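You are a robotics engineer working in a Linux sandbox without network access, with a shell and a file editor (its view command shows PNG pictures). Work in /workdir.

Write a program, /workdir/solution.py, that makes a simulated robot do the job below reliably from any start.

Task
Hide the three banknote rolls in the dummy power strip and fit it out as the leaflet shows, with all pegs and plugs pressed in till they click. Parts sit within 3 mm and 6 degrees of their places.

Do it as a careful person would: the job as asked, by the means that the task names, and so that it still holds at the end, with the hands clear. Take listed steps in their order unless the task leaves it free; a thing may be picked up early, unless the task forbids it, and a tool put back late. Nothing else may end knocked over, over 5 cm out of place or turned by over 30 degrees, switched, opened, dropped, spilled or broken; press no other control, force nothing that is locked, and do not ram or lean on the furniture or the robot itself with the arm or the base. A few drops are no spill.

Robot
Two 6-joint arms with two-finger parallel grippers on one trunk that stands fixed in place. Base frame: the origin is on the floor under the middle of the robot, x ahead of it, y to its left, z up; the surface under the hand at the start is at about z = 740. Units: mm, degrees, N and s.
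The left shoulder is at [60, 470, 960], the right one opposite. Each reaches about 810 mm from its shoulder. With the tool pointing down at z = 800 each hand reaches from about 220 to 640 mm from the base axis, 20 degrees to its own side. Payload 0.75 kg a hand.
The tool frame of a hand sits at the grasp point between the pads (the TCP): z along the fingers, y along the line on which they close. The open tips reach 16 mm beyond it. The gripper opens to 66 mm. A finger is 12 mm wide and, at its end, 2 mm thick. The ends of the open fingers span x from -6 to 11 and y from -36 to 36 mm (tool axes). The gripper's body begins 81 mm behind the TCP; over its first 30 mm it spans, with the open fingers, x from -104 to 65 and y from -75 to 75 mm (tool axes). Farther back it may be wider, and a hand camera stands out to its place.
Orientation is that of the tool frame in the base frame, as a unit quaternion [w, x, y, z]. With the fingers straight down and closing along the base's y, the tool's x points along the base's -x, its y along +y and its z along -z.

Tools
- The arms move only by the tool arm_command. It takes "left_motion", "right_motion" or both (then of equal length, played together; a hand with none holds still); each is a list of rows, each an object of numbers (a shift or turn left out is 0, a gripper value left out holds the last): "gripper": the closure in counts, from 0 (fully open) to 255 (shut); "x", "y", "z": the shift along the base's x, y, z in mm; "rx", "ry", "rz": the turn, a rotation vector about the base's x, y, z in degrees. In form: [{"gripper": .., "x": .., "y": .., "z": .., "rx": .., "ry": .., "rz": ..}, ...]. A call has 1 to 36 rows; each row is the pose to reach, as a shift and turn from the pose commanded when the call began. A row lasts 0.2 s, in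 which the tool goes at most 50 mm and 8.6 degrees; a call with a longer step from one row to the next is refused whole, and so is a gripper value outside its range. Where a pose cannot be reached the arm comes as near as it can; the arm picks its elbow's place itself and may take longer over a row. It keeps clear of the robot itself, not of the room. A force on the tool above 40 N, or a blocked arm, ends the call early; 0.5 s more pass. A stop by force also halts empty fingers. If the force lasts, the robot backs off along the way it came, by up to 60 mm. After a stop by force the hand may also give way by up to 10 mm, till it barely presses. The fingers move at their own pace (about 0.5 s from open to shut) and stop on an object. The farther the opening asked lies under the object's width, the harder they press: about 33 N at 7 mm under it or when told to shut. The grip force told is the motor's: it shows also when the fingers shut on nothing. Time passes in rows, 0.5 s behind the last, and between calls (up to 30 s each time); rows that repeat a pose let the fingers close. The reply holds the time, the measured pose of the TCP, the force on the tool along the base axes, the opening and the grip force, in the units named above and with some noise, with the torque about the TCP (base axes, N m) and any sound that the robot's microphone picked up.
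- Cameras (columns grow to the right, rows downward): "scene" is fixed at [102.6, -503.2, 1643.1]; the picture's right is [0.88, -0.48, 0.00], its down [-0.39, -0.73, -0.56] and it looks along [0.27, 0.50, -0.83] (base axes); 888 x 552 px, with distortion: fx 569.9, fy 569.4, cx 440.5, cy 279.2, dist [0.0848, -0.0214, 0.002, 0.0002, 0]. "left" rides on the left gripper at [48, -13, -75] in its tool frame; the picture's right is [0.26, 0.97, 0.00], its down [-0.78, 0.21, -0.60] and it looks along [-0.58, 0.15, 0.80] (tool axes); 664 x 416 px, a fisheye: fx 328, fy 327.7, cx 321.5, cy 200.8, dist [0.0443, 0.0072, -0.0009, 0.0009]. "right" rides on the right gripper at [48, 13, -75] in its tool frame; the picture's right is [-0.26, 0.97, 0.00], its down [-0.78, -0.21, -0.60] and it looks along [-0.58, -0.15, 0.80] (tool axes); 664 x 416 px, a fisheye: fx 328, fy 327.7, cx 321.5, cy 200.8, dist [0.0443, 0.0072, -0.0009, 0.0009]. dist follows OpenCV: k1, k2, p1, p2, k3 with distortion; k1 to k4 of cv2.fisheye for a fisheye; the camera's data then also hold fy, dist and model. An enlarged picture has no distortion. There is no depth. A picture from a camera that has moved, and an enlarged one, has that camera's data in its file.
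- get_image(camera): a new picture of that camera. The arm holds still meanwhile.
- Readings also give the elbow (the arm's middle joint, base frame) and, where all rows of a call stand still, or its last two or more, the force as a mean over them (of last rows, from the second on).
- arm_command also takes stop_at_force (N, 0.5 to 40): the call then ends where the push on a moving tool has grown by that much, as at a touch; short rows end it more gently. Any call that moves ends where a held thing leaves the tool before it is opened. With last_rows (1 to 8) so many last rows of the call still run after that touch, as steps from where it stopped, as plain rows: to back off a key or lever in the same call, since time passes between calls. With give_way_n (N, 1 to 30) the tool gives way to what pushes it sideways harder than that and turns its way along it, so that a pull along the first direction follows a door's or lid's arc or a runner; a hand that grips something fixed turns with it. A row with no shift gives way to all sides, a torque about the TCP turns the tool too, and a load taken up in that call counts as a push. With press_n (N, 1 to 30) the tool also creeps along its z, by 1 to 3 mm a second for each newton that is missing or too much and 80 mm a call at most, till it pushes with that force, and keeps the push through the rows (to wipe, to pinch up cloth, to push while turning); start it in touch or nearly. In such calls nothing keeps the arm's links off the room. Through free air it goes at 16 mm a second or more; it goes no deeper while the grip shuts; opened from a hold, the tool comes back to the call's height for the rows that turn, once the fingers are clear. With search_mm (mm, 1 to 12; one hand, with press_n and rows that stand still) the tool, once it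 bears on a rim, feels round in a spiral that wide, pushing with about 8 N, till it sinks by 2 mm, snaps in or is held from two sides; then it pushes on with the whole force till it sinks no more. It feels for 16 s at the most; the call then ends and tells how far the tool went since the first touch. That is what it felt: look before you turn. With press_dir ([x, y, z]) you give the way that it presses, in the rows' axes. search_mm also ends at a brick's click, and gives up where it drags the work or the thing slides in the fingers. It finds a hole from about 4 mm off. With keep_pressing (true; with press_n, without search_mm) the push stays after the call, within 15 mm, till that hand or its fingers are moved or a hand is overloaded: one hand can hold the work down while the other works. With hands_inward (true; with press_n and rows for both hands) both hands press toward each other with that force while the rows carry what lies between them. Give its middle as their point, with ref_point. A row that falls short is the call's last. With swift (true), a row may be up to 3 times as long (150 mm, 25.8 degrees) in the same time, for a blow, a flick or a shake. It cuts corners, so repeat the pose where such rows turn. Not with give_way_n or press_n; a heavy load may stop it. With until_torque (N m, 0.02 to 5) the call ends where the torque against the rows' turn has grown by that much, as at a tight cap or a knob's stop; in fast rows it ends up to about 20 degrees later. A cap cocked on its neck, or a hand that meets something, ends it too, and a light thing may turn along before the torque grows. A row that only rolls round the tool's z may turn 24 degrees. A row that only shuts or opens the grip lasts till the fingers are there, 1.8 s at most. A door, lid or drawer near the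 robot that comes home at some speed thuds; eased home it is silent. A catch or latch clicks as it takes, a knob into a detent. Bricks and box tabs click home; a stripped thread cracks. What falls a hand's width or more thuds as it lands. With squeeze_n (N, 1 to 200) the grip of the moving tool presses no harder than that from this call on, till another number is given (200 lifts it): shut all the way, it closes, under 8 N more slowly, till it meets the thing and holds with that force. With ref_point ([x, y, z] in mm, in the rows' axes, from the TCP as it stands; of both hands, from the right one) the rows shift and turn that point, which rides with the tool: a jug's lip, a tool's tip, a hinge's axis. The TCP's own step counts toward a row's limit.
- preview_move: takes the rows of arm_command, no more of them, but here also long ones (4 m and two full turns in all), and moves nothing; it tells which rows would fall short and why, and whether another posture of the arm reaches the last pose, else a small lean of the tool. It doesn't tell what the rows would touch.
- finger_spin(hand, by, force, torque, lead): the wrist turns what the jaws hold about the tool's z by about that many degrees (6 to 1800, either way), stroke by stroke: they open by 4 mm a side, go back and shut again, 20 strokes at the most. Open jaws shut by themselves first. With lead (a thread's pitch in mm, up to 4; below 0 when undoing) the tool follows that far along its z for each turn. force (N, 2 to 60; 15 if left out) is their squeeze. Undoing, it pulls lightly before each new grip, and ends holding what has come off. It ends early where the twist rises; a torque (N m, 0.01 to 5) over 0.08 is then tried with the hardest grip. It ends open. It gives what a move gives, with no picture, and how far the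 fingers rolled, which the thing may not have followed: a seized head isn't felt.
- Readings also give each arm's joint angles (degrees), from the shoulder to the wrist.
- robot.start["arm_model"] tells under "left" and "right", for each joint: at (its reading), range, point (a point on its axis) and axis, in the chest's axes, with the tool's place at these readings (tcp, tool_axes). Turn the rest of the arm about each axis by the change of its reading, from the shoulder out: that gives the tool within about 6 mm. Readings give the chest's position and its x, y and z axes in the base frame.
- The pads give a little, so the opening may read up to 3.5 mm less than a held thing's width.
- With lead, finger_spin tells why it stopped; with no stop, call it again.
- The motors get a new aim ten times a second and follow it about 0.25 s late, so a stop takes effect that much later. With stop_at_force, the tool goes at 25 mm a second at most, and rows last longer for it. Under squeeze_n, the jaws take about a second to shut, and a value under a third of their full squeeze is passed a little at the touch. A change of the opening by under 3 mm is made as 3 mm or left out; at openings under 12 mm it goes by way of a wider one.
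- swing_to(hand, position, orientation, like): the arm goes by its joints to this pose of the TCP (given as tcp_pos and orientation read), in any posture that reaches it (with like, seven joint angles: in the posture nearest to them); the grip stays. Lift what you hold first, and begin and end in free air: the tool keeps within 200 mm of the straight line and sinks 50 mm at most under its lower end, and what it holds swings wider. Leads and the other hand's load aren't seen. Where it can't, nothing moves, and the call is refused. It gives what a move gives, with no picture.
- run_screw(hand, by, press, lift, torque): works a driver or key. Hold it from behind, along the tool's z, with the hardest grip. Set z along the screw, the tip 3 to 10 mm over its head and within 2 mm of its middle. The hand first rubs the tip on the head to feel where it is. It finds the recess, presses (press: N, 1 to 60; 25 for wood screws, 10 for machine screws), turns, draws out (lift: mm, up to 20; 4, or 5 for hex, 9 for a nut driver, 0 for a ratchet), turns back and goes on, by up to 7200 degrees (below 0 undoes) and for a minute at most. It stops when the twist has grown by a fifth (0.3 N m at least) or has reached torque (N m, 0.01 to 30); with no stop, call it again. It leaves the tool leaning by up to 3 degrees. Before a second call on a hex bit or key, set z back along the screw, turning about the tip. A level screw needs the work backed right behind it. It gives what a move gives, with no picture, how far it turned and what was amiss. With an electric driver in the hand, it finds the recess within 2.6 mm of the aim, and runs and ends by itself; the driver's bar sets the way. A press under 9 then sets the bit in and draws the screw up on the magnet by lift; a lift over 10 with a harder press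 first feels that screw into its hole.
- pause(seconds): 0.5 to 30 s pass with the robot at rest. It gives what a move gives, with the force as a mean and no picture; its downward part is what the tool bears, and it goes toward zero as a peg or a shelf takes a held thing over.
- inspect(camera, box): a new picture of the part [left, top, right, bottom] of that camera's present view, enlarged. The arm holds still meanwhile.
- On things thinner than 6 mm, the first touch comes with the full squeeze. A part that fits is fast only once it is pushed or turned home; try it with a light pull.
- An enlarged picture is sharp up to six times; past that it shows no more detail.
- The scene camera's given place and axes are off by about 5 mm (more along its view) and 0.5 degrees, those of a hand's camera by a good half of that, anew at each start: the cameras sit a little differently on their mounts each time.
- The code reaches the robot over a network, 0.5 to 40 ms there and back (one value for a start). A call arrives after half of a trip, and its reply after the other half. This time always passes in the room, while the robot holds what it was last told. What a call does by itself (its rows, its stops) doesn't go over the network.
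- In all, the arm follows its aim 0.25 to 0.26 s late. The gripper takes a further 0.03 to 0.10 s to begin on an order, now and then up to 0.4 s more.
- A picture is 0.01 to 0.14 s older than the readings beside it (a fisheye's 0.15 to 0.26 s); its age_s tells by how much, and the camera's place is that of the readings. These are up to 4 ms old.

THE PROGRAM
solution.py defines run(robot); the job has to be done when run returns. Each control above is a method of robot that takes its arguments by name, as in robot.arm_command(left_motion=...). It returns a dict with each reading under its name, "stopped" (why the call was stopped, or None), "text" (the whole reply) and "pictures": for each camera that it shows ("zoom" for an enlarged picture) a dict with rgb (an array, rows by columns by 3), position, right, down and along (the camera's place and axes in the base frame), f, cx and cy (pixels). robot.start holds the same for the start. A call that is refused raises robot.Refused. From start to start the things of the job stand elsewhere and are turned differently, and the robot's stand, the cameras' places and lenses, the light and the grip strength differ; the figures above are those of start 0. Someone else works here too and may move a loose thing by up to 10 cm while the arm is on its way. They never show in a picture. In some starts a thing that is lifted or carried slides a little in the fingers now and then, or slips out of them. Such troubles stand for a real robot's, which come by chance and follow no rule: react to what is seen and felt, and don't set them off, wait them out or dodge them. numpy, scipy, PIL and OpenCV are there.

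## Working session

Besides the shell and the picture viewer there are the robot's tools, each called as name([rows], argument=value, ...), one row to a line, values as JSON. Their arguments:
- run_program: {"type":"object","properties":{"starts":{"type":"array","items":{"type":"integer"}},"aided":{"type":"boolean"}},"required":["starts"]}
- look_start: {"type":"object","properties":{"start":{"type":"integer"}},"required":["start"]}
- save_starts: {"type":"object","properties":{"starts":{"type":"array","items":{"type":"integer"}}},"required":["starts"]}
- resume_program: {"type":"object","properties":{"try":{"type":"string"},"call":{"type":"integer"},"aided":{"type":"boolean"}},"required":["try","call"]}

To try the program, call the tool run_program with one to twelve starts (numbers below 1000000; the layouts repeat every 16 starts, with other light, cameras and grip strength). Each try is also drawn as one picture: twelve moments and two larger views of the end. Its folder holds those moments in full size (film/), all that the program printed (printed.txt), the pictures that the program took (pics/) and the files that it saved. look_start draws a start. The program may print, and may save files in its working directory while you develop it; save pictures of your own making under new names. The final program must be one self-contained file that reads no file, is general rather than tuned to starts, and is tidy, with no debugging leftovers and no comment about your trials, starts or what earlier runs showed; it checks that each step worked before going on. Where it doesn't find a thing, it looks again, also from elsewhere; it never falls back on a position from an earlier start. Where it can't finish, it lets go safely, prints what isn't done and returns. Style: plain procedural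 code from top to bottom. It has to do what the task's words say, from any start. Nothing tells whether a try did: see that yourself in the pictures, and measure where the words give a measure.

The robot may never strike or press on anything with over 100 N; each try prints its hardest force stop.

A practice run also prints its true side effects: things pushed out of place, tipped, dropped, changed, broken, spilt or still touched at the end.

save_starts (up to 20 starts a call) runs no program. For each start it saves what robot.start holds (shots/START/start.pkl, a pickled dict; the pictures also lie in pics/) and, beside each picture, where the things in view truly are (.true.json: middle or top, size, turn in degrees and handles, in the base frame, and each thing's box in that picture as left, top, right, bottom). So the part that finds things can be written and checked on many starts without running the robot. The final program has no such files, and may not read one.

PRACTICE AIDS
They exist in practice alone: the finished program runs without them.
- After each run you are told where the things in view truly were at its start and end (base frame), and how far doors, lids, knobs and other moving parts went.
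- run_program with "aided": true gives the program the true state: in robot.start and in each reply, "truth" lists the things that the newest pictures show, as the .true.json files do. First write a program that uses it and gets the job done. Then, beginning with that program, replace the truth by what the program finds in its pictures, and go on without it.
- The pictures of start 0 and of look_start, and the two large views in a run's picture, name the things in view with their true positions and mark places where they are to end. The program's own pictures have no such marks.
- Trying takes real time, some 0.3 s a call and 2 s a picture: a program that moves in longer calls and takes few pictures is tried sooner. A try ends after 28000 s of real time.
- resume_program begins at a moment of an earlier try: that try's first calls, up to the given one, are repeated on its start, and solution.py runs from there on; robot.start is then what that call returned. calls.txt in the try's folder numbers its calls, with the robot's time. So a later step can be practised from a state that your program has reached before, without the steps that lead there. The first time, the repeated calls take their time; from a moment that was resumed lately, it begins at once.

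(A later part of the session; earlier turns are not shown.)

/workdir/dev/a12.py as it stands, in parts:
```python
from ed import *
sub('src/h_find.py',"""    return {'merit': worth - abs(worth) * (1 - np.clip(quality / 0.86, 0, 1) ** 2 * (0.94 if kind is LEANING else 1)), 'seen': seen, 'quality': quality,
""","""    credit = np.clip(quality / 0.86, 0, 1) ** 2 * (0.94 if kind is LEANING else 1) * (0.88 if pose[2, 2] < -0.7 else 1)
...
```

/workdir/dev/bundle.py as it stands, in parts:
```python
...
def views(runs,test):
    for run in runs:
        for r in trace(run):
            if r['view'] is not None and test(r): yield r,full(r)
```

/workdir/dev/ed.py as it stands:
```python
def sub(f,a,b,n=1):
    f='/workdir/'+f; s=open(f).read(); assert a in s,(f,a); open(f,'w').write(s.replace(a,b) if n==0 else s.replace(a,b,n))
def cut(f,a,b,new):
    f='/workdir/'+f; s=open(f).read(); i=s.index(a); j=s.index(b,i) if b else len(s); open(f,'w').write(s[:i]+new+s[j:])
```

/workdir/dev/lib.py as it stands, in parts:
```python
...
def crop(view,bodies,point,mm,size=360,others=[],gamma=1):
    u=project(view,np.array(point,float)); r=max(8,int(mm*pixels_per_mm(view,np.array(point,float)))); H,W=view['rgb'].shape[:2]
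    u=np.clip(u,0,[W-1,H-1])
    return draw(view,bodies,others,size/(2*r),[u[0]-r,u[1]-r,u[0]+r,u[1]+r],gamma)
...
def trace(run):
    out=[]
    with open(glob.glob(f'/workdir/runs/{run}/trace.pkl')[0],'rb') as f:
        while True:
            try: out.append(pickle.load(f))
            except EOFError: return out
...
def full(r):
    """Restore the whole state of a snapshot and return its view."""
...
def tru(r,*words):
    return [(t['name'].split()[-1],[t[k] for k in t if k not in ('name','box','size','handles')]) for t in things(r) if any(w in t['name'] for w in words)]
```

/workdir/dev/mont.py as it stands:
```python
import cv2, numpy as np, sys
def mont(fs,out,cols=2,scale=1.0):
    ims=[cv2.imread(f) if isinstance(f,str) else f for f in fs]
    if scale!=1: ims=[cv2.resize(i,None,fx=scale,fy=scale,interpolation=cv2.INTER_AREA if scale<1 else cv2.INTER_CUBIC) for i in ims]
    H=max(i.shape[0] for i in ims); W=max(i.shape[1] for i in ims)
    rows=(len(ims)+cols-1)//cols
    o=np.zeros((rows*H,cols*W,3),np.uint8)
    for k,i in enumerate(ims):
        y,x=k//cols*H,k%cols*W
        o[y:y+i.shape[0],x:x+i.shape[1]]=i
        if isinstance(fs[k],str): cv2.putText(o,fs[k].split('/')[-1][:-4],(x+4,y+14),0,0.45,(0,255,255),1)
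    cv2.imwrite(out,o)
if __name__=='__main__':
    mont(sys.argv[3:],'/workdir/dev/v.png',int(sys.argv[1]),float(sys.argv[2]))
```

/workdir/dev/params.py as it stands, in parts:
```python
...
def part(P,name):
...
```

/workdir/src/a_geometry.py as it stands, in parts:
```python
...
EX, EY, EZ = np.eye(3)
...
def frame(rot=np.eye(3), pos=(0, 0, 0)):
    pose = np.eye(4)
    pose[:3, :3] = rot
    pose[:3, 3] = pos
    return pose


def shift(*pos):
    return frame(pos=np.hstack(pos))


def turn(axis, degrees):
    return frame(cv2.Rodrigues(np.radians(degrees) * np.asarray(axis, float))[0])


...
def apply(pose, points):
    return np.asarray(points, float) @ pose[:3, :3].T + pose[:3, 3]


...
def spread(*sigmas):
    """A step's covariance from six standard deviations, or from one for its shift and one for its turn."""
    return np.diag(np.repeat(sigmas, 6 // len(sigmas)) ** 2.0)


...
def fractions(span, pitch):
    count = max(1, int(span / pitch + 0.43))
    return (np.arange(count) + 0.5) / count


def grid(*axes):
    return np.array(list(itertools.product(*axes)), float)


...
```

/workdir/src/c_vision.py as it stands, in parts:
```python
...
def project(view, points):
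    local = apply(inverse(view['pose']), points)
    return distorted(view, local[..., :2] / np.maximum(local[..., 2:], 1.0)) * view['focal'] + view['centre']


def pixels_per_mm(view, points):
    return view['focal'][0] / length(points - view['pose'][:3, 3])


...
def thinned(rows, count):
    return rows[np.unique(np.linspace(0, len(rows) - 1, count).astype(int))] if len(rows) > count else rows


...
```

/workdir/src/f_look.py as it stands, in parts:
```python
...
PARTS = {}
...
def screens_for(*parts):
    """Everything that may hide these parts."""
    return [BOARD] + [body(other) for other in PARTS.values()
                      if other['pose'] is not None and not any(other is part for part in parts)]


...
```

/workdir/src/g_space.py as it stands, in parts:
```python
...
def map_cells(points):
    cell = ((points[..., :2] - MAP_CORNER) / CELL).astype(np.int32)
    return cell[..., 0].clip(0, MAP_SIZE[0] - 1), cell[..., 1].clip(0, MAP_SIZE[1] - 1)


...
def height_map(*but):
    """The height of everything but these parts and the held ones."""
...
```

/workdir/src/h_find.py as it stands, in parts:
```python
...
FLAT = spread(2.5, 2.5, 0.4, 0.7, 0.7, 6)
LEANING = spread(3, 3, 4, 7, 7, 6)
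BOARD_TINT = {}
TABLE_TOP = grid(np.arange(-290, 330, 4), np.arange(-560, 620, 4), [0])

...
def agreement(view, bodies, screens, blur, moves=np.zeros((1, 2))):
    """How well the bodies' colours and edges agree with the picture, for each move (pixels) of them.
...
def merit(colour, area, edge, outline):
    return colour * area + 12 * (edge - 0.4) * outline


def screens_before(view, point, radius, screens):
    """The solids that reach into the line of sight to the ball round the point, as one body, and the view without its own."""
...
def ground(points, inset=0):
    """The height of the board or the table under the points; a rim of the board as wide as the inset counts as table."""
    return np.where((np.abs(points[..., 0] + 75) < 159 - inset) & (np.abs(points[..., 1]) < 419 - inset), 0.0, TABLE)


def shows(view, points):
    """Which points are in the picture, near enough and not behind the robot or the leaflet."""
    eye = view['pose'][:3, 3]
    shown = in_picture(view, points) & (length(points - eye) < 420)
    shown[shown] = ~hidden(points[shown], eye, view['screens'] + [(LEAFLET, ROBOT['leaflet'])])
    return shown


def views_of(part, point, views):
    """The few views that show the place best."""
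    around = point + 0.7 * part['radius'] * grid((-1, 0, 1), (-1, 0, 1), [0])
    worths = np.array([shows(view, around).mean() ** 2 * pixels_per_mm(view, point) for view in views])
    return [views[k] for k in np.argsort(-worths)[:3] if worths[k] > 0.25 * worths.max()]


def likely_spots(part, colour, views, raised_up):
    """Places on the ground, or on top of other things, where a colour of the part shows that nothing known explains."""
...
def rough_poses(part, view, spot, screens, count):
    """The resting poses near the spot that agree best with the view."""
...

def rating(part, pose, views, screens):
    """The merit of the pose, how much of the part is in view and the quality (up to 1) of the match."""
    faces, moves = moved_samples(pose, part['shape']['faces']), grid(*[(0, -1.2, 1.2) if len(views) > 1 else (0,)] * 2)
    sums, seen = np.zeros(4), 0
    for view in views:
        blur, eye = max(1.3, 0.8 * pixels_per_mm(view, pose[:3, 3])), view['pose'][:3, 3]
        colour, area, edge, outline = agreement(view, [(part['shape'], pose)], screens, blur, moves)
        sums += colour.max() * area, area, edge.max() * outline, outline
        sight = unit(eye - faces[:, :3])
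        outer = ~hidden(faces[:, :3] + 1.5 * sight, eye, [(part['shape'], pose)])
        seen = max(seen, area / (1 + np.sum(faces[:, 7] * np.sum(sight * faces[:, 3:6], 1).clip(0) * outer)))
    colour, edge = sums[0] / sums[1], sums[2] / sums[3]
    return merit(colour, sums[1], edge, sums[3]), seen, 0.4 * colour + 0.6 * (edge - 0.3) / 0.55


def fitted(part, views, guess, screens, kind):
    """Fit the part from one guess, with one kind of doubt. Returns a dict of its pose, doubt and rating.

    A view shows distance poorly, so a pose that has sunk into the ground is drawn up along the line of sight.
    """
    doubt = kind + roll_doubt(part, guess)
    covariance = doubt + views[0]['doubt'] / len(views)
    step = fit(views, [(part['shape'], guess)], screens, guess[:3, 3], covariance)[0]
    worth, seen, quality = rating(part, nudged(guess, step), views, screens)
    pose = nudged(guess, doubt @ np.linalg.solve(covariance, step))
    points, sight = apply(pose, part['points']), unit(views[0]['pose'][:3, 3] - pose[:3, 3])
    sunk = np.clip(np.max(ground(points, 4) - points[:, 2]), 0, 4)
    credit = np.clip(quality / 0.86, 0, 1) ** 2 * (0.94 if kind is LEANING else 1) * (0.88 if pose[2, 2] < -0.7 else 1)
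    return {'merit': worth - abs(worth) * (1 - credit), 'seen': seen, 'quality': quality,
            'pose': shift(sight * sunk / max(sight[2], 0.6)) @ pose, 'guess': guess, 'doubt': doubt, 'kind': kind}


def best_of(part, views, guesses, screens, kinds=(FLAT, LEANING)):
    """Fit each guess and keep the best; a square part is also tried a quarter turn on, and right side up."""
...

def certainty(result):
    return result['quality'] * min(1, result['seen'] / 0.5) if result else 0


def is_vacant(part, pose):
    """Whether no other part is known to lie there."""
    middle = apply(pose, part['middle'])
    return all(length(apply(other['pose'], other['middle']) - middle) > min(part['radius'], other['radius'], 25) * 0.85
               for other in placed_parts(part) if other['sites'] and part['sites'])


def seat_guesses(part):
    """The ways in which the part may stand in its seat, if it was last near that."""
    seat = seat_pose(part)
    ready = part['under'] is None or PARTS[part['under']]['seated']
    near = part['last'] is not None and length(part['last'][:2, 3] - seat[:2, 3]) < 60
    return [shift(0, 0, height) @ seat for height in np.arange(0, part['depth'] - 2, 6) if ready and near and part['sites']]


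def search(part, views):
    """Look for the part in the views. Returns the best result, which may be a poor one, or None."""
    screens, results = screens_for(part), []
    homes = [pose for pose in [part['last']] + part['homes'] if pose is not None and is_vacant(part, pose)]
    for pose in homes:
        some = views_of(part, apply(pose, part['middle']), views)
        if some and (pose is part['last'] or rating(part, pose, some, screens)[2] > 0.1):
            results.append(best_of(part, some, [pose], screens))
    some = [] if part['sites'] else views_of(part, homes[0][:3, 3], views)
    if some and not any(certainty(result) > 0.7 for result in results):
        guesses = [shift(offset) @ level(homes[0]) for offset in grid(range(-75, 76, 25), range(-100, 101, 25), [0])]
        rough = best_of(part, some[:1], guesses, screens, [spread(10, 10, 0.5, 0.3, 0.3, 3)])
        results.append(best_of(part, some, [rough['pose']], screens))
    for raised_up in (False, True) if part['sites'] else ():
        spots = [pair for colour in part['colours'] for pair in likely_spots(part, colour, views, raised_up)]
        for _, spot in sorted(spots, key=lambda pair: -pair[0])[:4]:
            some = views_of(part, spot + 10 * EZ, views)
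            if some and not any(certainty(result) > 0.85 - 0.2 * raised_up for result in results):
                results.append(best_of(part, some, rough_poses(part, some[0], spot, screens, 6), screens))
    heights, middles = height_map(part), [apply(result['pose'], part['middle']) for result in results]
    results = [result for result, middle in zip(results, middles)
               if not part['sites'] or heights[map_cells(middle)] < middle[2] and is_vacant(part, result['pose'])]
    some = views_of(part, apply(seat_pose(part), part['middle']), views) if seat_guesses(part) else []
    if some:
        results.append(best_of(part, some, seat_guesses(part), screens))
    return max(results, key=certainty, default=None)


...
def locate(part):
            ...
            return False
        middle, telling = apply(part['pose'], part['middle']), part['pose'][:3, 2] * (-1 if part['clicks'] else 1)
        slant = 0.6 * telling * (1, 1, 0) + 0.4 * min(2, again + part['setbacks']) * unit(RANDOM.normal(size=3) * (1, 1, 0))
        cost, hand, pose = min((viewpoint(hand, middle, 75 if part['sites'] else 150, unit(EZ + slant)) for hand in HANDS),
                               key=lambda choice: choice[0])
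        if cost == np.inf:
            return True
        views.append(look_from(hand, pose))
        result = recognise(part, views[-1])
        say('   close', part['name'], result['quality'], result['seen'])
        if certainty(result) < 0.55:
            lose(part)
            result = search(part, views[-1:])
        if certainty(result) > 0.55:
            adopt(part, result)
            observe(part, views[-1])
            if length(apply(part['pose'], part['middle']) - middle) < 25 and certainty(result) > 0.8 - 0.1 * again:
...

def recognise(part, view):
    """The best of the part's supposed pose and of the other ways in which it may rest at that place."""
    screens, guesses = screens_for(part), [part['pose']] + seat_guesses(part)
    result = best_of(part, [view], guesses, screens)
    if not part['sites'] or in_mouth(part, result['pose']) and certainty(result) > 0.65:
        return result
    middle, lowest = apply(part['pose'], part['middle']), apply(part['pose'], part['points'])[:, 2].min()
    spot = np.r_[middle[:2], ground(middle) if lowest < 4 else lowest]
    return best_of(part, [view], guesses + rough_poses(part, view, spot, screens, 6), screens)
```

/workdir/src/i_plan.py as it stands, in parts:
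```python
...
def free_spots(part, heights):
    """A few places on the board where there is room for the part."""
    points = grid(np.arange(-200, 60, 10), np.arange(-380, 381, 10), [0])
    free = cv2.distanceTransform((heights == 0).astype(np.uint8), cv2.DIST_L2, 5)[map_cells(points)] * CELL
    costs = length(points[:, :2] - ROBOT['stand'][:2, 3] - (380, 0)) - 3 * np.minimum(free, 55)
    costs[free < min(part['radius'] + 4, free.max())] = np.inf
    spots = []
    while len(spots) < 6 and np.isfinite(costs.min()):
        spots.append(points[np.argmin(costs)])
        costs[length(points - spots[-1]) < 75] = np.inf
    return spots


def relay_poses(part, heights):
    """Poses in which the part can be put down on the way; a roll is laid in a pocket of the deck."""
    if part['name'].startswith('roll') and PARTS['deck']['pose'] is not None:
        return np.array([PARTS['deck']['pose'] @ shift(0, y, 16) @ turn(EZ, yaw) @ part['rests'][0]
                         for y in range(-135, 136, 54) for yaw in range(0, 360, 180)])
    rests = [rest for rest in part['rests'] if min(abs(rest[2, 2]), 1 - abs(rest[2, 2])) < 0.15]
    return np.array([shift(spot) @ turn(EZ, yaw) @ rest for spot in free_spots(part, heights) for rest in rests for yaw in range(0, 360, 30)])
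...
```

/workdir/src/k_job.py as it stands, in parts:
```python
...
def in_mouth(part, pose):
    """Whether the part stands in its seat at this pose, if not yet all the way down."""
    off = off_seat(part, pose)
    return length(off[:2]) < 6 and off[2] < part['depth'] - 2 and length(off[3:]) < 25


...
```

```bash
cd /workdir/dev; export OMP_NUM_THREADS=1; for r in ../runs/02[789]_*; do echo "$(basename $r): $(grep -B60 'left the tool' $r/log.txt | grep -v '^ ' | grep -v '^--' | tail -1) | $(grep -c 'left the tool' $r/log.txt) $(grep -c 'slid in' $r/log.txt) | $(grep UNDONE $r/log.txt | cut -c1-60)"; done
cat > t3.py <<'E'
from lib import *
T=trace('029_start30')
for r in T:
    if 170<r['call']<330 and r['view'] is not None: print(r['call'],r['tag'],r.get('name'),r['hand'],[t for t in tru(r,'roll')])
E
python t3.py | cut -c1-260 | head -70
```

```text
027_start0:  | 0 0 | UNDONE [] setbacks 1
027_start1:  | 0 2 | UNDONE [] setbacks 6
027_start10:  | 0 0 | UNDONE [] setbacks 0
027_start2:  | 0 0 | UNDONE [] setbacks 1
027_start3: deck 0 381.5 | 1 0 | UNDONE [] setbacks 4
027_start4:  | 0 0 | UNDONE [] setbacks 0
027_start5:  | 0 1 | UNDONE ['stick'] setbacks 15
027_start9:  | 0 0 | UNDONE ['deck', 'switch', 'red socket', 'yellow socket', 'gr
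028_start11:  | 0 0 | UNDONE [] setbacks 0
028_start12:  | 0 1 | UNDONE [] setbacks 2
028_start13:  | 0 14 | UNDONE ['deck', 'switch', 'red socket', 'yellow socket', 'gr
028_start14: charger 2 1515.9 | 1 1 | UNDONE ['charger', 'stick'] setbacks 21
028_start15:  | 0 0 | UNDONE [] setbacks 0
028_start5:  | 0 0 | UNDONE [] setbacks 4
028_start6:  | 0 0 | UNDONE ['adaptor', 'stick'] setbacks 10
028_start7: adaptor 0 1317.9 | 1 0 | UNDONE [] setbacks 2
028_start8:  | 0 0 | UNDONE [] setbacks 7
028_start9:  | 0 0 | UNDONE [] setbacks 3
029_start16:  | 0 0 | UNDONE [] setbacks 0
029_start17:  | 0 1 | UNDONE [] setbacks 1
029_start18:  | 0 0 | UNDONE [] setbacks 1
029_start19:  | 0 1 | UNDONE [] setbacks 1
029_start20:  | 0 0 | UNDONE [] setbacks 0
029_start21: switch 6 1061.0 | 1 1 | UNDONE [] setbacks 5
029_start22:  | 0 0 | UNDONE [] setbacks 0
029_start24:  | 0 0 | UNDONE [] setbacks 0
029_start25:  | 0 2 | UNDONE [] setbacks 4
029_start26: green socket 1 1077.5 | 2 0 | UNDONE [] setbacks 2
029_start29:  | 0 0 | UNDONE [] setbacks 0
029_start30: roll 3 1 323.3 | 1 0 | UNDONE ['roll 3', 'deck', 'switch', 'red socket', 'yellow so
179 load roll 3 right [('roll', [[578.0, 1.0, 763.0], 0.0, 90, [752.0, 774.0]]), ('roll', [[577.0, 82.0, 763.0], 180.0, 90, [752.0, 774.0]]), ('roll', [[487.0, 27.0, 805.0], -9.0, 90, [794.0, 815.0]])]
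185 at at  right [('roll', [[578.0, 1.0, 763.0], 0.0, 90, [752.0, 774.0]]), ('roll', [[577.0, 82.0, 763.0], 180.0, 90, [752.0, 774.0]]), ('roll', [[540.0, -17.0, 785.0], -138.0, 54, [754.0, 816.0]])]
187 at at  right [('roll', [[578.0, 1.0, 763.0], 0.0, 90, [752.0, 774.0]]), ('roll', [[577.0, 82.0, 763.0], 180.0, 90, [752.0, 774.0]]), ('roll', [[540.0, -17.0, 785.0], -138.0, 54, [754.0, 816.0]])]
190 at at  left [('roll', [[578.0, 1.0, 763.0], 0.0, 90, [752.0, 774.0]]), ('roll', [[577.0, 82.0, 763.0], 180.0, 90, [752.0, 774.0]]), ('roll', [[540.0, -17.0, 785.0], -138.0, 54, [754.0, 816.0]])]
192 at at  left [('roll', [[578.0, 1.0, 763.0], 0.0, 90, [752.0, 774.0]]), ('roll', [[577.0, 82.0, 763.0], 180.0, 90, [752.0, 774.0]]), ('roll', [[540.0, -17.0, 785.0], -138.0, 54, [754.0, 816.0]])]
194 at at  right [('roll', [[578.0, 1.0, 763.0], 0.0, 90, [752.0, 774.0]]), ('roll', [[577.0, 82.0, 763.0], 180.0, 90, [752.0, 774.0]]), ('roll', [[540.0, -17.0, 785.0], -138.0, 54, [754.0, 816.0]])]
197 at at  left [('roll', [[578.0, 1.0, 763.0], 0.0, 90, [752.0, 774.0]]), ('roll', [[577.0, 82.0, 763.0], 180.0, 90, [752.0, 774.0]]), ('roll', [[540.0, -17.0, 785.0], -138.0, 54, [754.0, 816.0]])]
199 at at  right [('roll', [[578.0, 1.0, 763.0], 0.0, 90, [752.0, 774.0]]), ('roll', [[577.0, 82.0, 763.0], 180.0, 90, [752.0, 774.0]]), ('roll', [[540.0, -17.0, 785.0], -138.0, 54, [754.0, 816.0]])]
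201 at at  left [('roll', [[578.0, 1.0, 763.0], 0.0, 90, [752.0, 774.0]]), ('roll', [[577.0, 82.0, 763.0], 180.0, 90, [752.0, 774.0]]), ('roll', [[540.0, -17.0, 785.0], -138.0, 54, [754.0, 816.0]])]
203 at at  right [('roll', [[578.0, 1.0, 763.0], 0.0, 90, [752.0, 774.0]]), ('roll', [[577.0, 82.0, 763.0], 180.0, 90, [752.0, 774.0]]), ('roll', [[540.0, -17.0, 785.0], -138.0, 54, [754.0, 816.0]])]
205 at at  right [('roll', [[578.0, 1.0, 763.0], 0.0, 90, [752.0, 774.0]]), ('roll', [[577.0, 82.0, 763.0], 180.0, 90, [752.0, 774.0]]), ('roll', [[540.0, -17.0, 785.0], -138.0, 54, [754.0, 816.0]])]
207 at at  left [('roll', [[578.0, 1.0, 763.0], 0.0, 90, [752.0, 774.0]]), ('roll', [[577.0, 82.0, 763.0], 180.0, 90, [752.0, 774.0]]), ('roll', [[540.0, -17.0, 785.0], -138.0, 54, [754.0, 816.0]])]
209 at at  left [('roll', [[578.0, 1.0, 763.0], 0.0, 90, [752.0, 774.0]]), ('roll', [[577.0, 82.0, 763.0], 180.0, 90, [752.0, 774.0]]), ('roll', [[540.0, -17.0, 785.0], -138.0, 54, [754.0, 816.0]])]
211 at at  left [('roll', [[578.0, 1.0, 763.0], 0.0, 90, [752.0, 774.0]]), ('roll', [[577.0, 82.0, 763.0], 180.0, 90, [752.0, 774.0]]), ('roll', [[540.0, -17.0, 785.0], -138.0, 54, [754.0, 816.0]])]
213 at at  right [('roll', [[578.0, 1.0, 763.0], 0.0, 90, [752.0, 774.0]]), ('roll', [[577.0, 82.0, 763.0], 180.0, 90, [752.0, 774.0]]), ('roll', [[540.0, -17.0, 785.0], -138.0, 54, [754.0, 816.0]])]
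215 at at  left [('roll', [[578.0, 1.0, 763.0], 0.0, 90, [752.0, 774.0]]), ('roll', [[577.0, 82.0, 763.0], 180.0, 90, [752.0, 774.0]]), ('roll', [[540.0, -17.0, 785.0], -138.0, 54, [754.0, 816.0]])]
217 at at  right [('roll', [[578.0, 1.0, 763.0], 0.0, 90, [752.0, 774.0]]), ('roll', [[577.0, 82.0, 763.0], 180.0, 90, [752.0, 774.0]]), ('roll', [[540.0, -17.0, 785.0], -138.0, 54, [754.0, 816.0]])]
221 at at  left [('roll', [[578.0, 1.0, 763.0], 0.0, 90, [752.0, 774.0]]), ('roll', [[577.0, 82.0, 763.0], 180.0, 90, [752.0, 774.0]]), ('roll', [[540.0, -17.0, 785.0], -138.0, 54, [754.0, 816.0]])]
224 at at  right [('roll', [[578.0, 1.0, 763.0], 0.0, 90, [752.0, 774.0]]), ('roll', [[577.0, 82.0, 763.0], 180.0, 90, [752.0, 774.0]]), ('roll', [[540.0, -17.0, 785.0], -138.0, 54, [754.0, 816.0]])]
227 at at  left [('roll', [[578.0, 1.0, 763.0], 0.0, 90, [752.0, 774.0]]), ('roll', [[577.0, 82.0, 763.0], 180.0, 90, [752.0, 774.0]]), ('roll', [[540.0, -17.0, 785.0], -138.0, 54, [754.0, 816.0]])]
229 at at  right [('roll', [[578.0, 1.0, 763.0], 0.0, 90, [752.0, 774.0]]), ('roll', [[577.0, 82.0, 763.0], 180.0, 90, [752.0, 774.0]]), ('roll', [[540.0, -17.0, 785.0], -138.0, 54, [754.0, 816.0]])]
231 at at  left [('roll', [[578.0, 1.0, 763.0], 0.0, 90, [752.0, 774.0]]), ('roll', [[577.0, 82.0, 763.0], 180.0, 90, [752.0, 774.0]]), ('roll', [[540.0, -17.0, 785.0], -138.0, 54, [754.0, 816.0]])]
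234 at at  right [('roll', [[578.0, 1.0, 763.0], 0.0, 90, [752.0, 774.0]]), ('roll', [[577.0, 82.0, 763.0], 180.0, 90, [752.0, 774.0]]), ('roll', [[540.0, -17.0, 785.0], -138.0, 54, [754.0, 816.0]])]
236 at at  right [('roll', [[578.0, 1.0, 763.0], 0.0, 90, [752.0, 774.0]]), ('roll', [[577.0, 82.0, 763.0], 180.0, 90, [752.0, 774.0]]), ('roll', [[540.0, -17.0, 785.0], -138.0, 54, [754.0, 816.0]])]
238 at at  left [('roll', [[578.0, 1.0, 763.0], 0.0, 90, [752.0, 774.0]]), ('roll', [[577.0, 82.0, 763.0], 180.0, 90, [752.0, 774.0]]), ('roll', [[540.0, -17.0, 785.0], -138.0, 54, [754.0, 816.0]])]
240 at at  right [('roll', [[578.0, 1.0, 763.0], 0.0, 90, [752.0, 774.0]]), ('roll', [[577.0, 82.0, 763.0], 180.0, 90, [752.0, 774.0]]), ('roll', [[540.0, -17.0, 785.0], -138.0, 54, [754.0, 816.0]])]
242 at at  left [('roll', [[578.0, 1.0, 763.0], 0.0, 90, [752.0, 774.0]]), ('roll', [[577.0, 82.0, 763.0], 180.0, 90, [752.0, 774.0]]), ('roll', [[540.0, -17.0, 785.0], -138.0, 54, [754.0, 816.0]])]
244 at at  right [('roll', [[578.0, 1.0, 763.0], 0.0, 90, [752.0, 774.0]]), ('roll', [[577.0, 82.0, 763.0], 180.0, 90, [752.0, 774.0]]), ('roll', [[540.0, -17.0, 785.0], -138.0, 54, [754.0, 816.0]])]
246 at at  left [('roll', [[578.0, 1.0, 763.0], 0.0, 90, [752.0, 774.0]]), ('roll', [[577.0, 82.0, 763.0], 180.0, 90, [752.0, 774.0]]), ('roll', [[540.0, -17.0, 785.0], -138.0, 54, [754.0, 816.0]])]
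248 at at  left [('roll', [[578.0, 1.0, 763.0], 0.0, 90, [752.0, 774.0]]), ('roll', [[577.0, 82.0, 763.0], 180.0, 90, [752.0, 774.0]]), ('roll', [[540.0, -17.0, 785.0], -138.0, 54, [754.0, 816.0]])]
250 at at  right [('roll', [[578.0, 1.0, 763.0], 0.0, 90, [752.0, 774.0]]), ('roll', [[577.0, 82.0, 763.0], 180.0, 90, [752.0, 774.0]]), ('roll', [[540.0, -17.0, 785.0], -138.0, 54, [754.0, 816.0]])]
253 at at  left [('roll', [[578.0, 1.0, 763.0], 0.0, 90, [752.0, 774.0]]), ('roll', [[577.0, 82.0, 763.0], 180.0, 90, [752.0, 774.0]]), ('roll', [[540.0, -17.0, 785.0], -138.0, 54, [754.0, 816.0]])]
255 at at  left [('roll', [[578.0, 1.0, 763.0], 0.0, 90, [752.0, 774.0]]), ('roll', [[577.0, 82.0, 763.0], 180.0, 90, [752.0, 774.0]]), ('roll', [[540.0, -17.0, 785.0], -138.0, 54, [754.0, 816.0]])]
257 at at  right [('roll', [[578.0, 1.0, 763.0], 0.0, 90, [752.0, 774.0]]), ('roll', [[577.0, 82.0, 763.0], 180.0, 90, [752.0, 774.0]]), ('roll', [[540.0, -17.0, 785.0], -138.0, 54, [754.0, 816.0]])]
259 at at  right [('roll', [[578.0, 1.0, 763.0], 0.0, 90, [752.0, 774.0]]), ('roll', [[577.0, 82.0, 763.0], 180.0, 90, [752.0, 774.0]]), ('roll', [[540.0, -17.0, 785.0], -138.0, 54, [754.0, 816.0]])]
261 at at  left [('roll', [[578.0, 1.0, 763.0], 0.0, 90, [752.0, 774.0]]), ('roll', [[577.0, 82.0, 763.0], 180.0, 90, [752.0, 774.0]]), ('roll', [[540.0, -17.0, 785.0], -138.0, 54, [754.0, 816.0]])]
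263 at at  left [('roll', [[578.0, 1.0, 763.0], 0.0, 90, [752.0, 774.0]]), ('roll', [[577.0, 82.0, 763.0], 180.0, 90, [752.0, 774.0]]), ('roll', [[540.0, -17.0, 785.0], -138.0, 54, [754.0, 816.0]])]
266 at at  left [('roll', [[578.0, 1.0, 763.0], 0.0, 90, [752.0, 774.0]]), ('roll', [[577.0, 82.0, 763.0], 180.0, 90, [752.0, 774.0]]), ('roll', [[540.0, -17.0, 785.0], -138.0, 54, [754.0, 816.0]])]
269 at at  right [('roll', [[578.0, 1.0, 763.0], 0.0, 90, [752.0, 774.0]]), ('roll', [[577.0, 82.0, 763.0], 180.0, 90, [752.0, 774.0]]), ('roll', [[540.0, -17.0, 785.0], -138.0, 54, [754.0, 816.0]])]
272 at at  left [('roll', [[578.0, 1.0, 763.0], 0.0, 90, [752.0, 774.0]]), ('roll', [[577.0, 82.0, 763.0], 180.0, 90, [752.0, 774.0]]), ('roll', [[540.0, -17.0, 785.0], -138.0, 54, [754.0, 816.0]])]
274 at at  left [('roll', [[578.0, 1.0, 763.0], 0.0, 90, [752.0, 774.0]]), ('roll', [[577.0, 82.0, 763.0], 180.0, 90, [752.0, 774.0]]), ('roll', [[540.0, -17.0, 785.0], -138.0, 54, [754.0, 816.0]])]
278 at at  right [('roll', [[578.0, 1.0, 763.0], 0.0, 90, [752.0, 774.0]]), ('roll', [[577.0, 82.0, 763.0], 180.0, 90, [752.0, 774.0]]), ('roll', [[540.0, -17.0, 785.0], -138.0, 54, [754.0, 816.0]])]
280 at at  right [('roll', [[578.0, 1.0, 763.0], 0.0, 90, [752.0, 774.0]]), ('roll', [[577.0, 82.0, 763.0], 180.0, 90, [752.0, 774.0]]), ('roll', [[540.0, -17.0, 785.0], -138.0, 54, [754.0, 816.0]])]
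283 at at  left [('roll', [[578.0, 1.0, 763.0], 0.0, 90, [752.0, 774.0]]), ('roll', [[577.0, 82.0, 763.0], 180.0, 90, [752.0, 774.0]]), ('roll', [[540.0, -17.0, 785.0], -138.0, 54, [754.0, 816.0]])]
285 at at  left [('roll', [[578.0, 1.0, 763.0], 0.0, 90, [752.0, 774.0]]), ('roll', [[577.0, 82.0, 763.0], 180.0, 90, [752.0, 774.0]]), ('roll', [[540.0, -17.0, 785.0], -138.0, 54, [754.0, 816.0]])]
287 at at  left [('roll', [[578.0, 1.0, 763.0], 0.0, 90, [752.0, 774.0]]), ('roll', [[577.0, 82.0, 763.0], 180.0, 90, [752.0, 774.0]]), ('roll', [[540.0, -17.0, 785.0], -138.0, 54, [754.0, 816.0]])]
291 at at  left [('roll', [[578.0, 1.0, 763.0], 0.0, 90, [752.0, 774.0]]), ('roll', [[577.0, 82.0, 763.0], 180.0, 90, [752.0, 774.0]]), ('roll', [[540.0, -17.0, 785.0], -138.0, 54, [754.0, 816.0]])]
293 at at  left [('roll', [[578.0, 1.0, 763.0], 0.0, 90, [752.0, 774.0]]), ('roll', [[577.0, 82.0, 763.0], 180.0, 90, [752.0, 774.0]]), ('roll', [[540.0, -17.0, 785.0], -138.0, 54, [754.0, 816.0]])]
297 at at  left [('roll', [[578.0, 1.0, 763.0], 0.0, 90, [752.0, 774.0]]), ('roll', [[577.0, 82.0, 763.0], 180.0, 90, [752.0, 774.0]]), ('roll', [[540.0, -17.0, 785.0], -138.0, 54, [754.0, 816.0]])]
299 at at  left [('roll', [[578.0, 1.0, 763.0], 0.0, 90, [752.0, 774.0]]), ('roll', [[577.0, 82.0, 763.0], 180.0, 90, [752.0, 774.0]]), ('roll', [[540.0, -17.0, 785.0], -138.0, 54, [754.0, 816.0]])]
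303 at at  left [('roll', [[578.0, 1.0, 763.0], 0.0, 90, [752.0, 774.0]]), ('roll', [[577.0, 82.0, 763.0], 180.0, 90, [752.0, 774.0]]), ('roll', [[540.0, -17.0, 785.0], -138.0, 54, [754.0, 816.0]])]
305 at at  left [('roll', [[578.0, 1.0, 763.0], 0.0, 90, [752.0, 774.0]]), ('roll', [[577.0, 82.0, 763.0], 180.0, 90, [752.0, 774.0]]), ('roll', [[540.0, -17.0, 785.0], -138.0, 54, [754.0, 816.0]])]
309 at at  left [('roll', [[578.0, 1.0, 763.0], 0.0, 90, [752.0, 774.0]]), ('roll', [[577.0, 82.0, 763.0], 180.0, 90, [752.0, 774.0]]), ('roll', [[540.0, -17.0, 785.0], -138.0, 54, [754.0, 816.0]])]
311 at at  left [('roll', [[578.0, 1.0, 763.0], 0.0, 90, [752.0, 774.0]]), ('roll', [[577.0, 82.0, 763.0], 180.0, 90, [752.0, 774.0]]), ('roll', [[540.0, -17.0, 785.0], -138.0, 54, [754.0, 816.0]])]
315 at at  left [('roll', [[578.0, 1.0, 763.0], 0.0, 90, [752.0, 774.0]]), ('roll', [[577.0, 82.0, 763.0], 180.0, 90, [752.0, 774.0]]), ('roll', [[540.0, -17.0, 785.0], -138.0, 54, [754.0, 816.0]])]
317 at at  left [('roll', [[578.0, 1.0, 763.0], 0.0, 90, [752.0, 774.0]]), ('roll', [[577.0, 82.0, 763.0], 180.0, 90, [752.0, 774.0]]), ('roll', [[540.0, -17.0, 785.0], -138.0, 54, [754.0, 816.0]])]
320 at at  right [('roll', [[578.0, 1.0, 763.0], 0.0, 90, [752.0, 774.0]]), ('roll', [[577.0, 82.0, 763.0], 180.0, 90, [752.0, 774.0]]), ('roll', [[540.0, -17.0, 785.0], -138.0, 54, [754.0, 816.0]])]
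323 at at  left [('roll', [[578.0, 1.0, 763.0], 0.0, 90, [752.0, 774.0]]), ('roll', [[577.0, 82.0, 763.0], 180.0, 90, [752.0, 774.0]]), ('roll', [[540.0, -17.0, 785.0], -138.0, 54, [754.0, 816.0]])]
326 watch roll 3 right [('roll', [[578.0, 1.0, 763.0], 0.0, 90, [752.0, 774.0]]), ('roll', [[577.0, 82.0, 763.0], 180.0, 90, [752.0, 774.0]]), ('roll', [[540.0, -17.0, 785.0], -138.0, 54, [754.0, 816.0]])]
```

```bash
cd /workdir/dev; export OMP_NUM_THREADS=1; cat > a13.py <<'E'
from ed import *
H='src/h_find.py'
sub(H,"LEANING = spread(3, 3, 4, 7, 7, 6)\n","LEANING = spread(3, 3, 4, 7, 7, 6)\nTUMBLED = spread(4, 4, 5, 10, 10, 10)\n")
sub(H,'''def rating(part, pose, views, screens):''','''def tumbled_poses(part, views, spot, count):
    """The poses near the spot, turned any way and let down onto whatever is there, that agree best with the views."""
    heights, places = height_map(part), spot + grid(*[np.arange(-28, 29, 4)] * 2, [0])
    points = np.vstack([part['points'], thinned(part['shape']['faces'], 150)[:, :3]])
    sights = [screens_before(view, spot, part['radius'], []) for view in views]
    rolls, found = np.arange(0, 360 / len(part['twins']) / (1 + part['square']), 22.5), []
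    for tilt in range(10, 180, 20):
        for yaw, roll in grid(360 * fractions(360 * np.sin(np.radians(tilt)), 20), rolls):
            pose = turn(EZ, yaw) @ turn(EY, tilt) @ turn(EZ, roll) @ shift(-part['middle'])
            turned = apply(pose, points)
            middles = np.c_[places[:, :2], np.max(heights[map_cells(places[:, None] + turned)] - turned[:, 2], 1)]
            middle = np.median(middles, 0)
            merits = sum(merit(*agreement(view, [(part['shape'], shift(middle) @ pose)], screens, 2.5 * pixels_per_mm(view, middle),
                                          project(view, middles) - project(view, middle))) for screens, view in sights)
            found.append((merits.max(), shift(middles[np.argmax(merits)]) @ pose))
    return [pose for _, pose in sorted(found, key=lambda pair: -pair[0])[:count]]


def rating(part, pose, views, screens):''')
sub(H,'''    credit = np.clip(quality / 0.86, 0, 1) ** 2 * (0.94 if kind is LEANING else 1) * (0.88 if pose[2, 2] < -0.7 else 1)
    return {'merit': worth - abs(worth) * (1 - credit), 'seen': seen, 'quality': quality,
''','''    quality, upturned = quality * is_vacant(part, pose), pose[2, 2] < -0.7
    credit = np.clip(quality / 0.86, 0, 1) ** 2 * (0.94 if kind is LEANING else 1) * (1 - 0.12 * upturned)
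    return {'merit': worth - abs(worth) * (1 - credit), 'seen': seen, 'quality': quality * (1 - 0.15 * upturned),
''')
E
python a13.py; cat > t4.py <<'E'
from lib import *
def say(*a): pass
T=trace('029_start30')
def views_(a,b):
    V=[]
    for r in T:
        if a<=r['call']<=b and r['view'] is not None:
            v=full(r); v['shown']=shows(v,TABLE_TOP+10*EZ); V.append(v); R=r
    return V,R
for a,b in ((185,187),(185,192),(185,217),(221,250)):
    V,R=views_(a,b); full([r for r in T if r['call']==217][0]); p=PARTS['roll 3']; p['pose']=None
    print(a,b,len(V),p['last'][:3,3])
    for up in (False,True):
        S=sorted([pair for c in p['colours'] for pair in likely_spots(p,c,V,up)],key=lambda x:-x[0])[:3]; print(S)
        for g,spot in S[:1]:
            some=views_of(p,spot+10*EZ,V); t=time.time()
            if not some: continue
            G=tumbled_poses(p,some[:2],spot,8); t1=time.time()-t
            res=best_of(p,some,G,screens_for(p),[TUMBLED])
            print('  ',len(some),'t %.1f %.1f'%(t1,time.time()-t),res['quality'],res['seen'],res['pose'][:3,3],res['pose'][:3,2],'| top',G[0][:3,3],G[0][:3,2])
E
python t4.py
```

```text
185 187 2 [-70.81 -42.71  97.43]
[(np.float32(0.4199683), array([-42.,  -8.,   0.])), (np.float32(0.06688799), array([ -78., -428.,   -8.]))]
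   2 t 0.7 1.0 0.7793628793202436 0.9976290462105635 [-37.59 -17.47  37.95] [ 0.75 -0.16  0.64] | top [-42.   -20.    40.96] [ 0.75 -0.17  0.64]
[(np.float32(0.2525313), array([ 6.  , -8.  , 23.66])), (np.float32(0.05284846), array([14., 72.,  4.]))]
   1 t 0.4 0.6 0.5552209258348078 0.9760756816331311 [-15.05  -6.36  32.82] [ 0.22  0.93 -0.29] | top [-14.    -8.    31.15] [0. 1. 0.]
185 192 4 [-70.81 -42.71  97.43]
[(np.float32(0.3871636), array([-46., -12.,   0.])), (np.float32(0.11229479), array([-10., 432.,  -8.])), (np.float32(0.06688799), array([ -78., -428.,   -8.]))]
   3 t 0.9 1.4 0.7494823968558242 0.9777657027807846 [-37.47 -17.05  37.05] [-0.79  0.12 -0.6 ] | top [-38.   -16.    36.81] [-0.75  0.17 -0.64]
[(np.float32(0.19768709), array([  2.  , -28.  ,  25.39])), (np.float32(0.156081), array([-38.  , 424.  ,  23.88])), (np.float32(0.07701542), array([-246.  ,  344.  ,    5.93]))]
   2 t 0.7 1.0 0.4302853269537772 0.9986653540147395 [-31.4  -17.74  42.8 ] [ 0.87 -0.15  0.47] | top [-14.    -4.    31.16] [0. 1. 0.]
185 217 16 [-70.81 -42.71  97.43]
[(np.float32(0.2968665), array([-50., -12.,   0.])), (np.float32(0.091401696), array([-38., 432.,  -8.])), (np.float32(0.060424723), array([-10., 400.,   0.]))]
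   3 t 0.9 1.3 0.7416380445568118 0.9788425649009506 [-37.7  -17.01  36.99] [-0.8   0.13 -0.58] | top [-38.   -16.    36.81] [-0.75  0.17 -0.64]
[(np.float32(0.14667657), array([  2.  , -16.  ,  25.38])), (np.float32(0.12419285), array([-38.  , 428.  ,   6.32]))]
   3 t 0.8 1.2 0.4539424003852165 0.9981851716085347 [-30.09 -17.94  41.68] [ 0.85 -0.1   0.52] | top [-14.    -4.    31.16] [0. 1. 0.]
221 250 14 [-70.81 -42.71  97.43]
[(np.float32(0.26943737), array([-50., -12.,   0.])), (np.float32(0.07273137), array([-50., 428.,  -8.])), (np.float32(0.061905533), array([-18., 436.,  -8.]))]
   3 t 0.9 1.4 0.5712185869109445 0.998200640220029 [-30.13 -18.63  43.03] [ 0.78 -0.14  0.61] | top [-22.   -20.    43.51] [ 0.92 -0.17  0.34]
[(np.float32(0.11256534), array([-54.  , 420.  ,   6.36])), (np.float32(0.07459074), array([-238.  ,  316.  ,    5.87])), (np.float32(0.05342067), array([ -82.  , -376.  ,   38.25]))]
   3 t 0.9 1.4 -0.3172209352713864 0.9655383807917955 [-33.7  424.76  26.94] [ 0.39  0.35 -0.85] | top [-26.   404.    51.26] [ 0.33  0.69 -0.64]
```

```bash
cd /workdir/dev; export OMP_NUM_THREADS=1; cat >> t4.py <<'E'
spot=np.array([-50,-12,0.]); some=views_of(p,spot+10*EZ,V); ims=[]
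true=shift(-37.6,-17.1,37)@frame(Rotation.align_vectors([[.8,-.13,.58]],[EZ])[0].as_matrix())
for n in (1,2,3):
    G=tumbled_poses(p,some[:n],spot,8); res=best_of(p,some,G,screens_for(p),[TUMBLED]); print(n,res['quality'],res['merit'],res['pose'][:3,3],res['pose'][:3,2]); print(np.array([np.r_[g[:3,3],g[:3,2]] for g in G]))
print(rating(p,true,some,screens_for(p)), fitted(p,some,true,screens_for(p),TUMBLED)['quality'])
for v in some: ims.append(crop(v,[(p['shape'],true)],true[:3,3],70,400,screens_for(p),.7)); print(v['pose'][:3,3])
mont(ims,'v.png',3,1)
E
python t4.py | tail -32
```

```text
   3 t 0.8 1.3 -0.3172209352713864 0.9655383807917955 [-33.7  424.76  26.94] [ 0.39  0.35 -0.85] | top [-26.   404.    51.26] [ 0.33  0.69 -0.64]
1 0.5469967008100898 1225.2128086240339 [-28.75 -18.75  43.44] [ 0.82 -0.13  0.56]
[[-26.   -20.    46.59   0.92   0.17  -0.34]
 [-22.   -20.    43.51   0.92  -0.17   0.34]
 [-22.   -24.    52.87   0.75   0.17  -0.64]
 [-26.   -16.    39.35   0.98   0.17   0.  ]
 [-22.   -24.    52.87  -0.75  -0.17   0.64]
 [-26.   -16.    39.35   0.98  -0.17   0.  ]
 [-26.   -16.    40.81  -0.98  -0.17   0.  ]
 [-22.   -20.    46.42  -0.94   0.     0.34]]
2 0.563752719274561 1325.1284541116106 [-28.04 -18.62  43.25] [-0.85  0.11 -0.52]
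[[-22.   -20.    43.51   0.92  -0.17   0.34]
 [-26.   -16.    39.35   0.98  -0.17   0.  ]
 [-26.   -16.    40.81  -0.98   0.17   0.  ]
 [-22.   -24.    44.84  -0.88   0.34  -0.34]
 [-22.   -20.    48.48  -0.75   0.17  -0.64]
 [-26.   -20.    45.97   0.75  -0.17   0.64]
 [-22.   -20.    42.13  -0.94   0.    -0.34]
 [-22.   -20.    46.42   0.92   0.17  -0.34]]
3 0.7057264036074896 2803.0939396781096 [-37.07 -17.33  37.39] [-0.81  0.12 -0.57]
[[-38.   -16.    37.03   0.75  -0.17   0.64]
 [-38.   -16.    36.81  -0.75   0.17  -0.64]
 [-34.   -16.    38.12  -0.94   0.    -0.34]
 [-38.   -16.    38.15   0.92  -0.17   0.34]
 [-26.   -16.    39.35   0.98  -0.17   0.  ]
 [-26.   -16.    39.35   0.98   0.17   0.  ]
 [-26.   -16.    40.81  -0.98   0.17   0.  ]
 [-26.   -16.    40.81  -0.98  -0.17   0.  ]]
(np.float64(4043.8767514408764), np.float64(0.9981636618121004), np.float64(0.6921220733268107)) 0.6907106247722812
[ -3.66 -95.76 269.  ]
[  0.67  98.01 286.22]
[-270.9  -136.93  265.6 ]
```

View /workdir/dev/v.png

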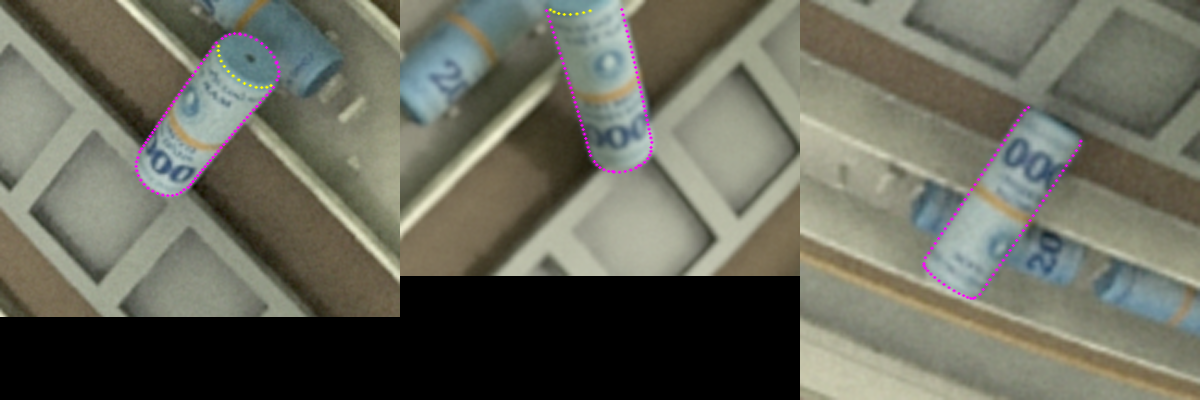

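```bash
cd /workdir/dev; export OMP_NUM_THREADS=1; cat > a14.py <<'E'
from ed import *
H='src/h_find.py'
cut(H,'def tumbled_poses','def rating','')
sub(H,"(0.94 if kind is LEANING else 1)","(1 if kind is FLAT else 0.94)")
sub(H,'''def certainty(result):''','''def tumbled(part, views, spot, screens):
    """The best fit near the spot of the part turned any way and let down onto whatever is there, as after a fall."""
    heights, places = height_map(part), spot + grid(*[np.arange(-28, 29, 4)] * 2, [0])
    points = np.vstack([part['points'], thinned(part['shape']['faces'], 150)[:, :3]])
    sights = [screens_before(view, spot, part['radius'], []) for view in views]
    rolls, found = np.arange(0, 360 / len(part['twins']) / (1 + part['square']), 22.5), []
    for tilt in range(10, 180, 20):
        for yaw, roll in grid(360 * fractions(360 * np.sin(np.radians(tilt)), 20), rolls):
            pose = turn(EZ, yaw) @ turn(EY, tilt) @ turn(EZ, roll) @ shift(-part['middle'])
            turned = apply(pose, points)
            middles = np.c_[places[:, :2], np.max(heights[map_cells(places[:, None] + turned)] - turned[:, 2], 1)]
            middle = np.median(middles, 0)
            merits = sum(merit(*agreement(view, [(part['shape'], shift(middle) @ pose)], before, 2.5 * pixels_per_mm(view, middle),
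                                          project(view, middles) - project(view, middle))) for before, view in sights)
            found.append((merits.max(), shift(middles[np.argmax(merits)]) @ pose))
    return best_of(part, views, [pose for _, pose in sorted(found, key=lambda pair: -pair[0])[:14]], screens, [TUMBLED])


def certainty(result):''')
cut(H,'''    for raised_up in (False, True) if''','''    heights, middles = height_map(part), [''','''    spots = []
    for raised_up in (False, True) if part['sites'] else ():
        pairs = sorted((pair for colour in part['colours'] for pair in likely_spots(part, colour, views, raised_up)), key=lambda pair: -pair[0])
        spots += pairs[:2]
        for _, spot in pairs[:4]:
            some = views_of(part, spot + 10 * EZ, views)
            if some and not any(certainty(result) > 0.85 - 0.2 * raised_up for result in results):
                results.append(best_of(part, some, rough_poses(part, some[0], spot, screens, 6), screens))
    for _, spot in sorted(spots, key=lambda pair: -pair[0])[:3] if part['setbacks'] else ():
        some = views_of(part, spot + 10 * EZ, views)
        if some and not any(certainty(result) > 0.8 for result in results):
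            results.append(tumbled(part, some, spot, screens))
''')
sub(H,'''    results = [result for result, middle in zip(results, middles)
               if not part['sites'] or heights[map_cells(middle)] < middle[2] and is_vacant(part, result['pose'])]
''','''    results = [result for result, middle in zip(results, middles) if not part['sites'] or heights[map_cells(middle)] < middle[2]]
''')
sub(H,"result = recognise(part, views[-1])","result = recognise(part, views)")
cut(H,'def recognise',None,'''def recognise(part, views):
    """The best, in the newest view, of the part's supposed pose and of the other ways in which it may lie at that place."""
    view, screens, guesses = views[-1], screens_for(part), [part['pose']] + seat_guesses(part)
    result = best_of(part, [view], guesses, screens)
    if not part['sites'] or in_mouth(part, result['pose']) and certainty(result) > 0.65:
        return result
    middle, lowest = apply(part['pose'], part['middle']), apply(part['pose'], part['points'])[:, 2].min()
    spot = np.r_[middle[:2], ground(middle) if lowest < 4 else lowest]
    guesses += rough_poses(part, view, spot, screens, 6)
    if part['setbacks'] and certainty(result) < 0.8:
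        guesses.append(tumbled(part, views_of(part, middle, views) or [view], spot, screens)['pose'])
    return best_of(part, [view], guesses, screens)
''')
E
python a14.py; cat > t4.py <<'E'
from lib import *
def say(*a): pass
T=trace('029_start30')
def views_(a,b):
    V=[]
    for r in T:
        if a<=r['call']<=b and r['view'] is not None and r['tag']=='at':
            v=full(r); v['shown']=shows(v,TABLE_TOP+10*EZ); V.append(v); R=r
    return V,R
prev=None
for r in T:
    t=[x for x in tru(r,'roll') if abs(x[1][0][0]-577.5)>2 or x[1][0][1]<-10]
    if r['call']>180 and t and t!=prev: print(r['call'],t); prev=t
for a,b in ((185,187),(185,192),(185,217),(221,250),(278,280),(278,287)):
    V,R=views_(a,b); full([r for r in T if r['call']==217][0]); p=PARTS['roll 3']; p['pose']=None; p['setbacks']=1; t=time.time()
    res=search(p,V); print(a,b,len(V),'%.1f'%(time.time()-t),res['quality'],res['seen'],res['pose'][:3,3],res['pose'][:3,2])
V=[]
for r in T:
    if r['call']>275 and r['tag']=='at' and r['parts']['roll 3']['pose'] is not None and r['call']<480:
        v=full(r); V=V[-1:]+[v]; p=PARTS['roll 3']; res=recognise(p,V); print(r['call'],p['pose'][:3,3],'->','%.2f'%res['quality'],res['pose'][:3,3],res['pose'][:3,2])
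E
python t4.py
```

```text
185 [('roll', [[540.0, -17.0, 785.0], -138.0, 54, [754.0, 816.0]])]
1306 [('roll', [[540.0, -15.0, 784.0], -150.0, 50, [753.0, 816.0]])]
1317 [('roll', [[540.0, -17.0, 812.0], -147.0, 51, [780.0, 844.0]])]
1319 [('roll', [[576.0, -81.0, 827.0], -64.0, 49, [795.0, 859.0]])]
1324 [('roll', [[578.0, -81.0, 811.0], -64.0, 49, [780.0, 843.0]])]
1326 [('roll', [[578.0, -81.0, 802.0], -65.0, 48, [771.0, 834.0]])]
1335 [('roll', [[574.0, -79.0, 768.0], -53.0, 79, [751.0, 786.0]])]
185 187 2 3.8 0.7806522575929704 0.997581706789821 [-37.43 -17.31  37.62] [ 0.76 -0.16  0.63]
185 192 4 5.5 0.7485398888726159 0.9985228348576513 [-37.52 -17.03  36.91] [ 0.8  -0.13  0.58]
185 217 16 8.4 0.730407322529772 0.9788450829757416 [-37.72 -16.96  36.91] [-0.8   0.12 -0.58]
221 250 14 8.4 0.7093286212017644 0.9982133551617302 [-37.14 -17.49  37.85] [ 0.8  -0.13  0.58]
278 280 2 3.4 0.722086546773782 0.9978244155030951 [-37.77 -16.79  36.19] [ 0.64 -0.23  0.74]
278 287 5 7.3 0.7327639798255954 0.9917016134600258 [-37.35 -17.13  37.64] [ 0.81 -0.14  0.57]
283 [-12.95 -10.67  30.45] -> 0.76 [-36.82 -14.74  42.05] [-0.78  0.09 -0.62]
285 [-0.05  3.2  22.17] -> 0.73 [-38.35 -16.5   37.99] [ 0.79 -0.11  0.6 ]
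287 [-3.36 -0.14 18.29] -> 0.83 [-37.18 -17.08  37.51] [-0.82  0.17 -0.55]
291 [-0.41  2.42 15.28] -> 0.78 [-38.05 -16.46  38.74] [ 0.85 -0.19  0.49]
293 [-0.66  2.03 15.65] -> 0.55 [-32.45 -24.54  33.63] [ 0.86 -0.3   0.41]
297 [ 0.13  1.38 14.64] -> 0.44 [-18.62  12.06  38.26] [ 0.14  0.96 -0.23]
299 [ 0.29  1.   14.47] -> 0.77 [-36.71 -15.52  40.33] [-0.79  0.09 -0.61]
303 [ 0.34  1.43 17.59] -> 0.48 [ 1.65 13.28 36.32] [-0.03 -0.93 -0.36]
305 [ 0.11  1.83 15.61] -> 0.54 [ 2.41  8.81 39.54] [0.04 0.91 0.41]
309 [ 0.17  1.6  15.84] -> 0.77 [-37.6  -17.05  37.85] [ 0.81 -0.15  0.57]
311 [-0.31  2.12 15.73] -> 0.76 [-37.32 -15.47  38.67] [ 0.79 -0.07  0.61]
315 [ 0.01  2.21 15.71] -> 0.75 [-37.93 -17.14  38.48] [ 0.84 -0.18  0.52]
317 [-0.31  1.19 15.61] -> 0.63 [-37.22 -18.77  35.61] [ 0.89 -0.29  0.34]
320 [ 23.28 -78.03  11.21] -> -0.19 [-13.76 -53.    41.97] [ 0.74  0.36 -0.56]
323 [-34.12   9.15  11.05] -> 0.77 [-38.1  -17.69  37.34] [-0.8   0.13 -0.58]
420 [-36.15  -4.14  11.09] -> 0.82 [-37.01 -15.97  40.08] [-0.79  0.11 -0.6 ]
```

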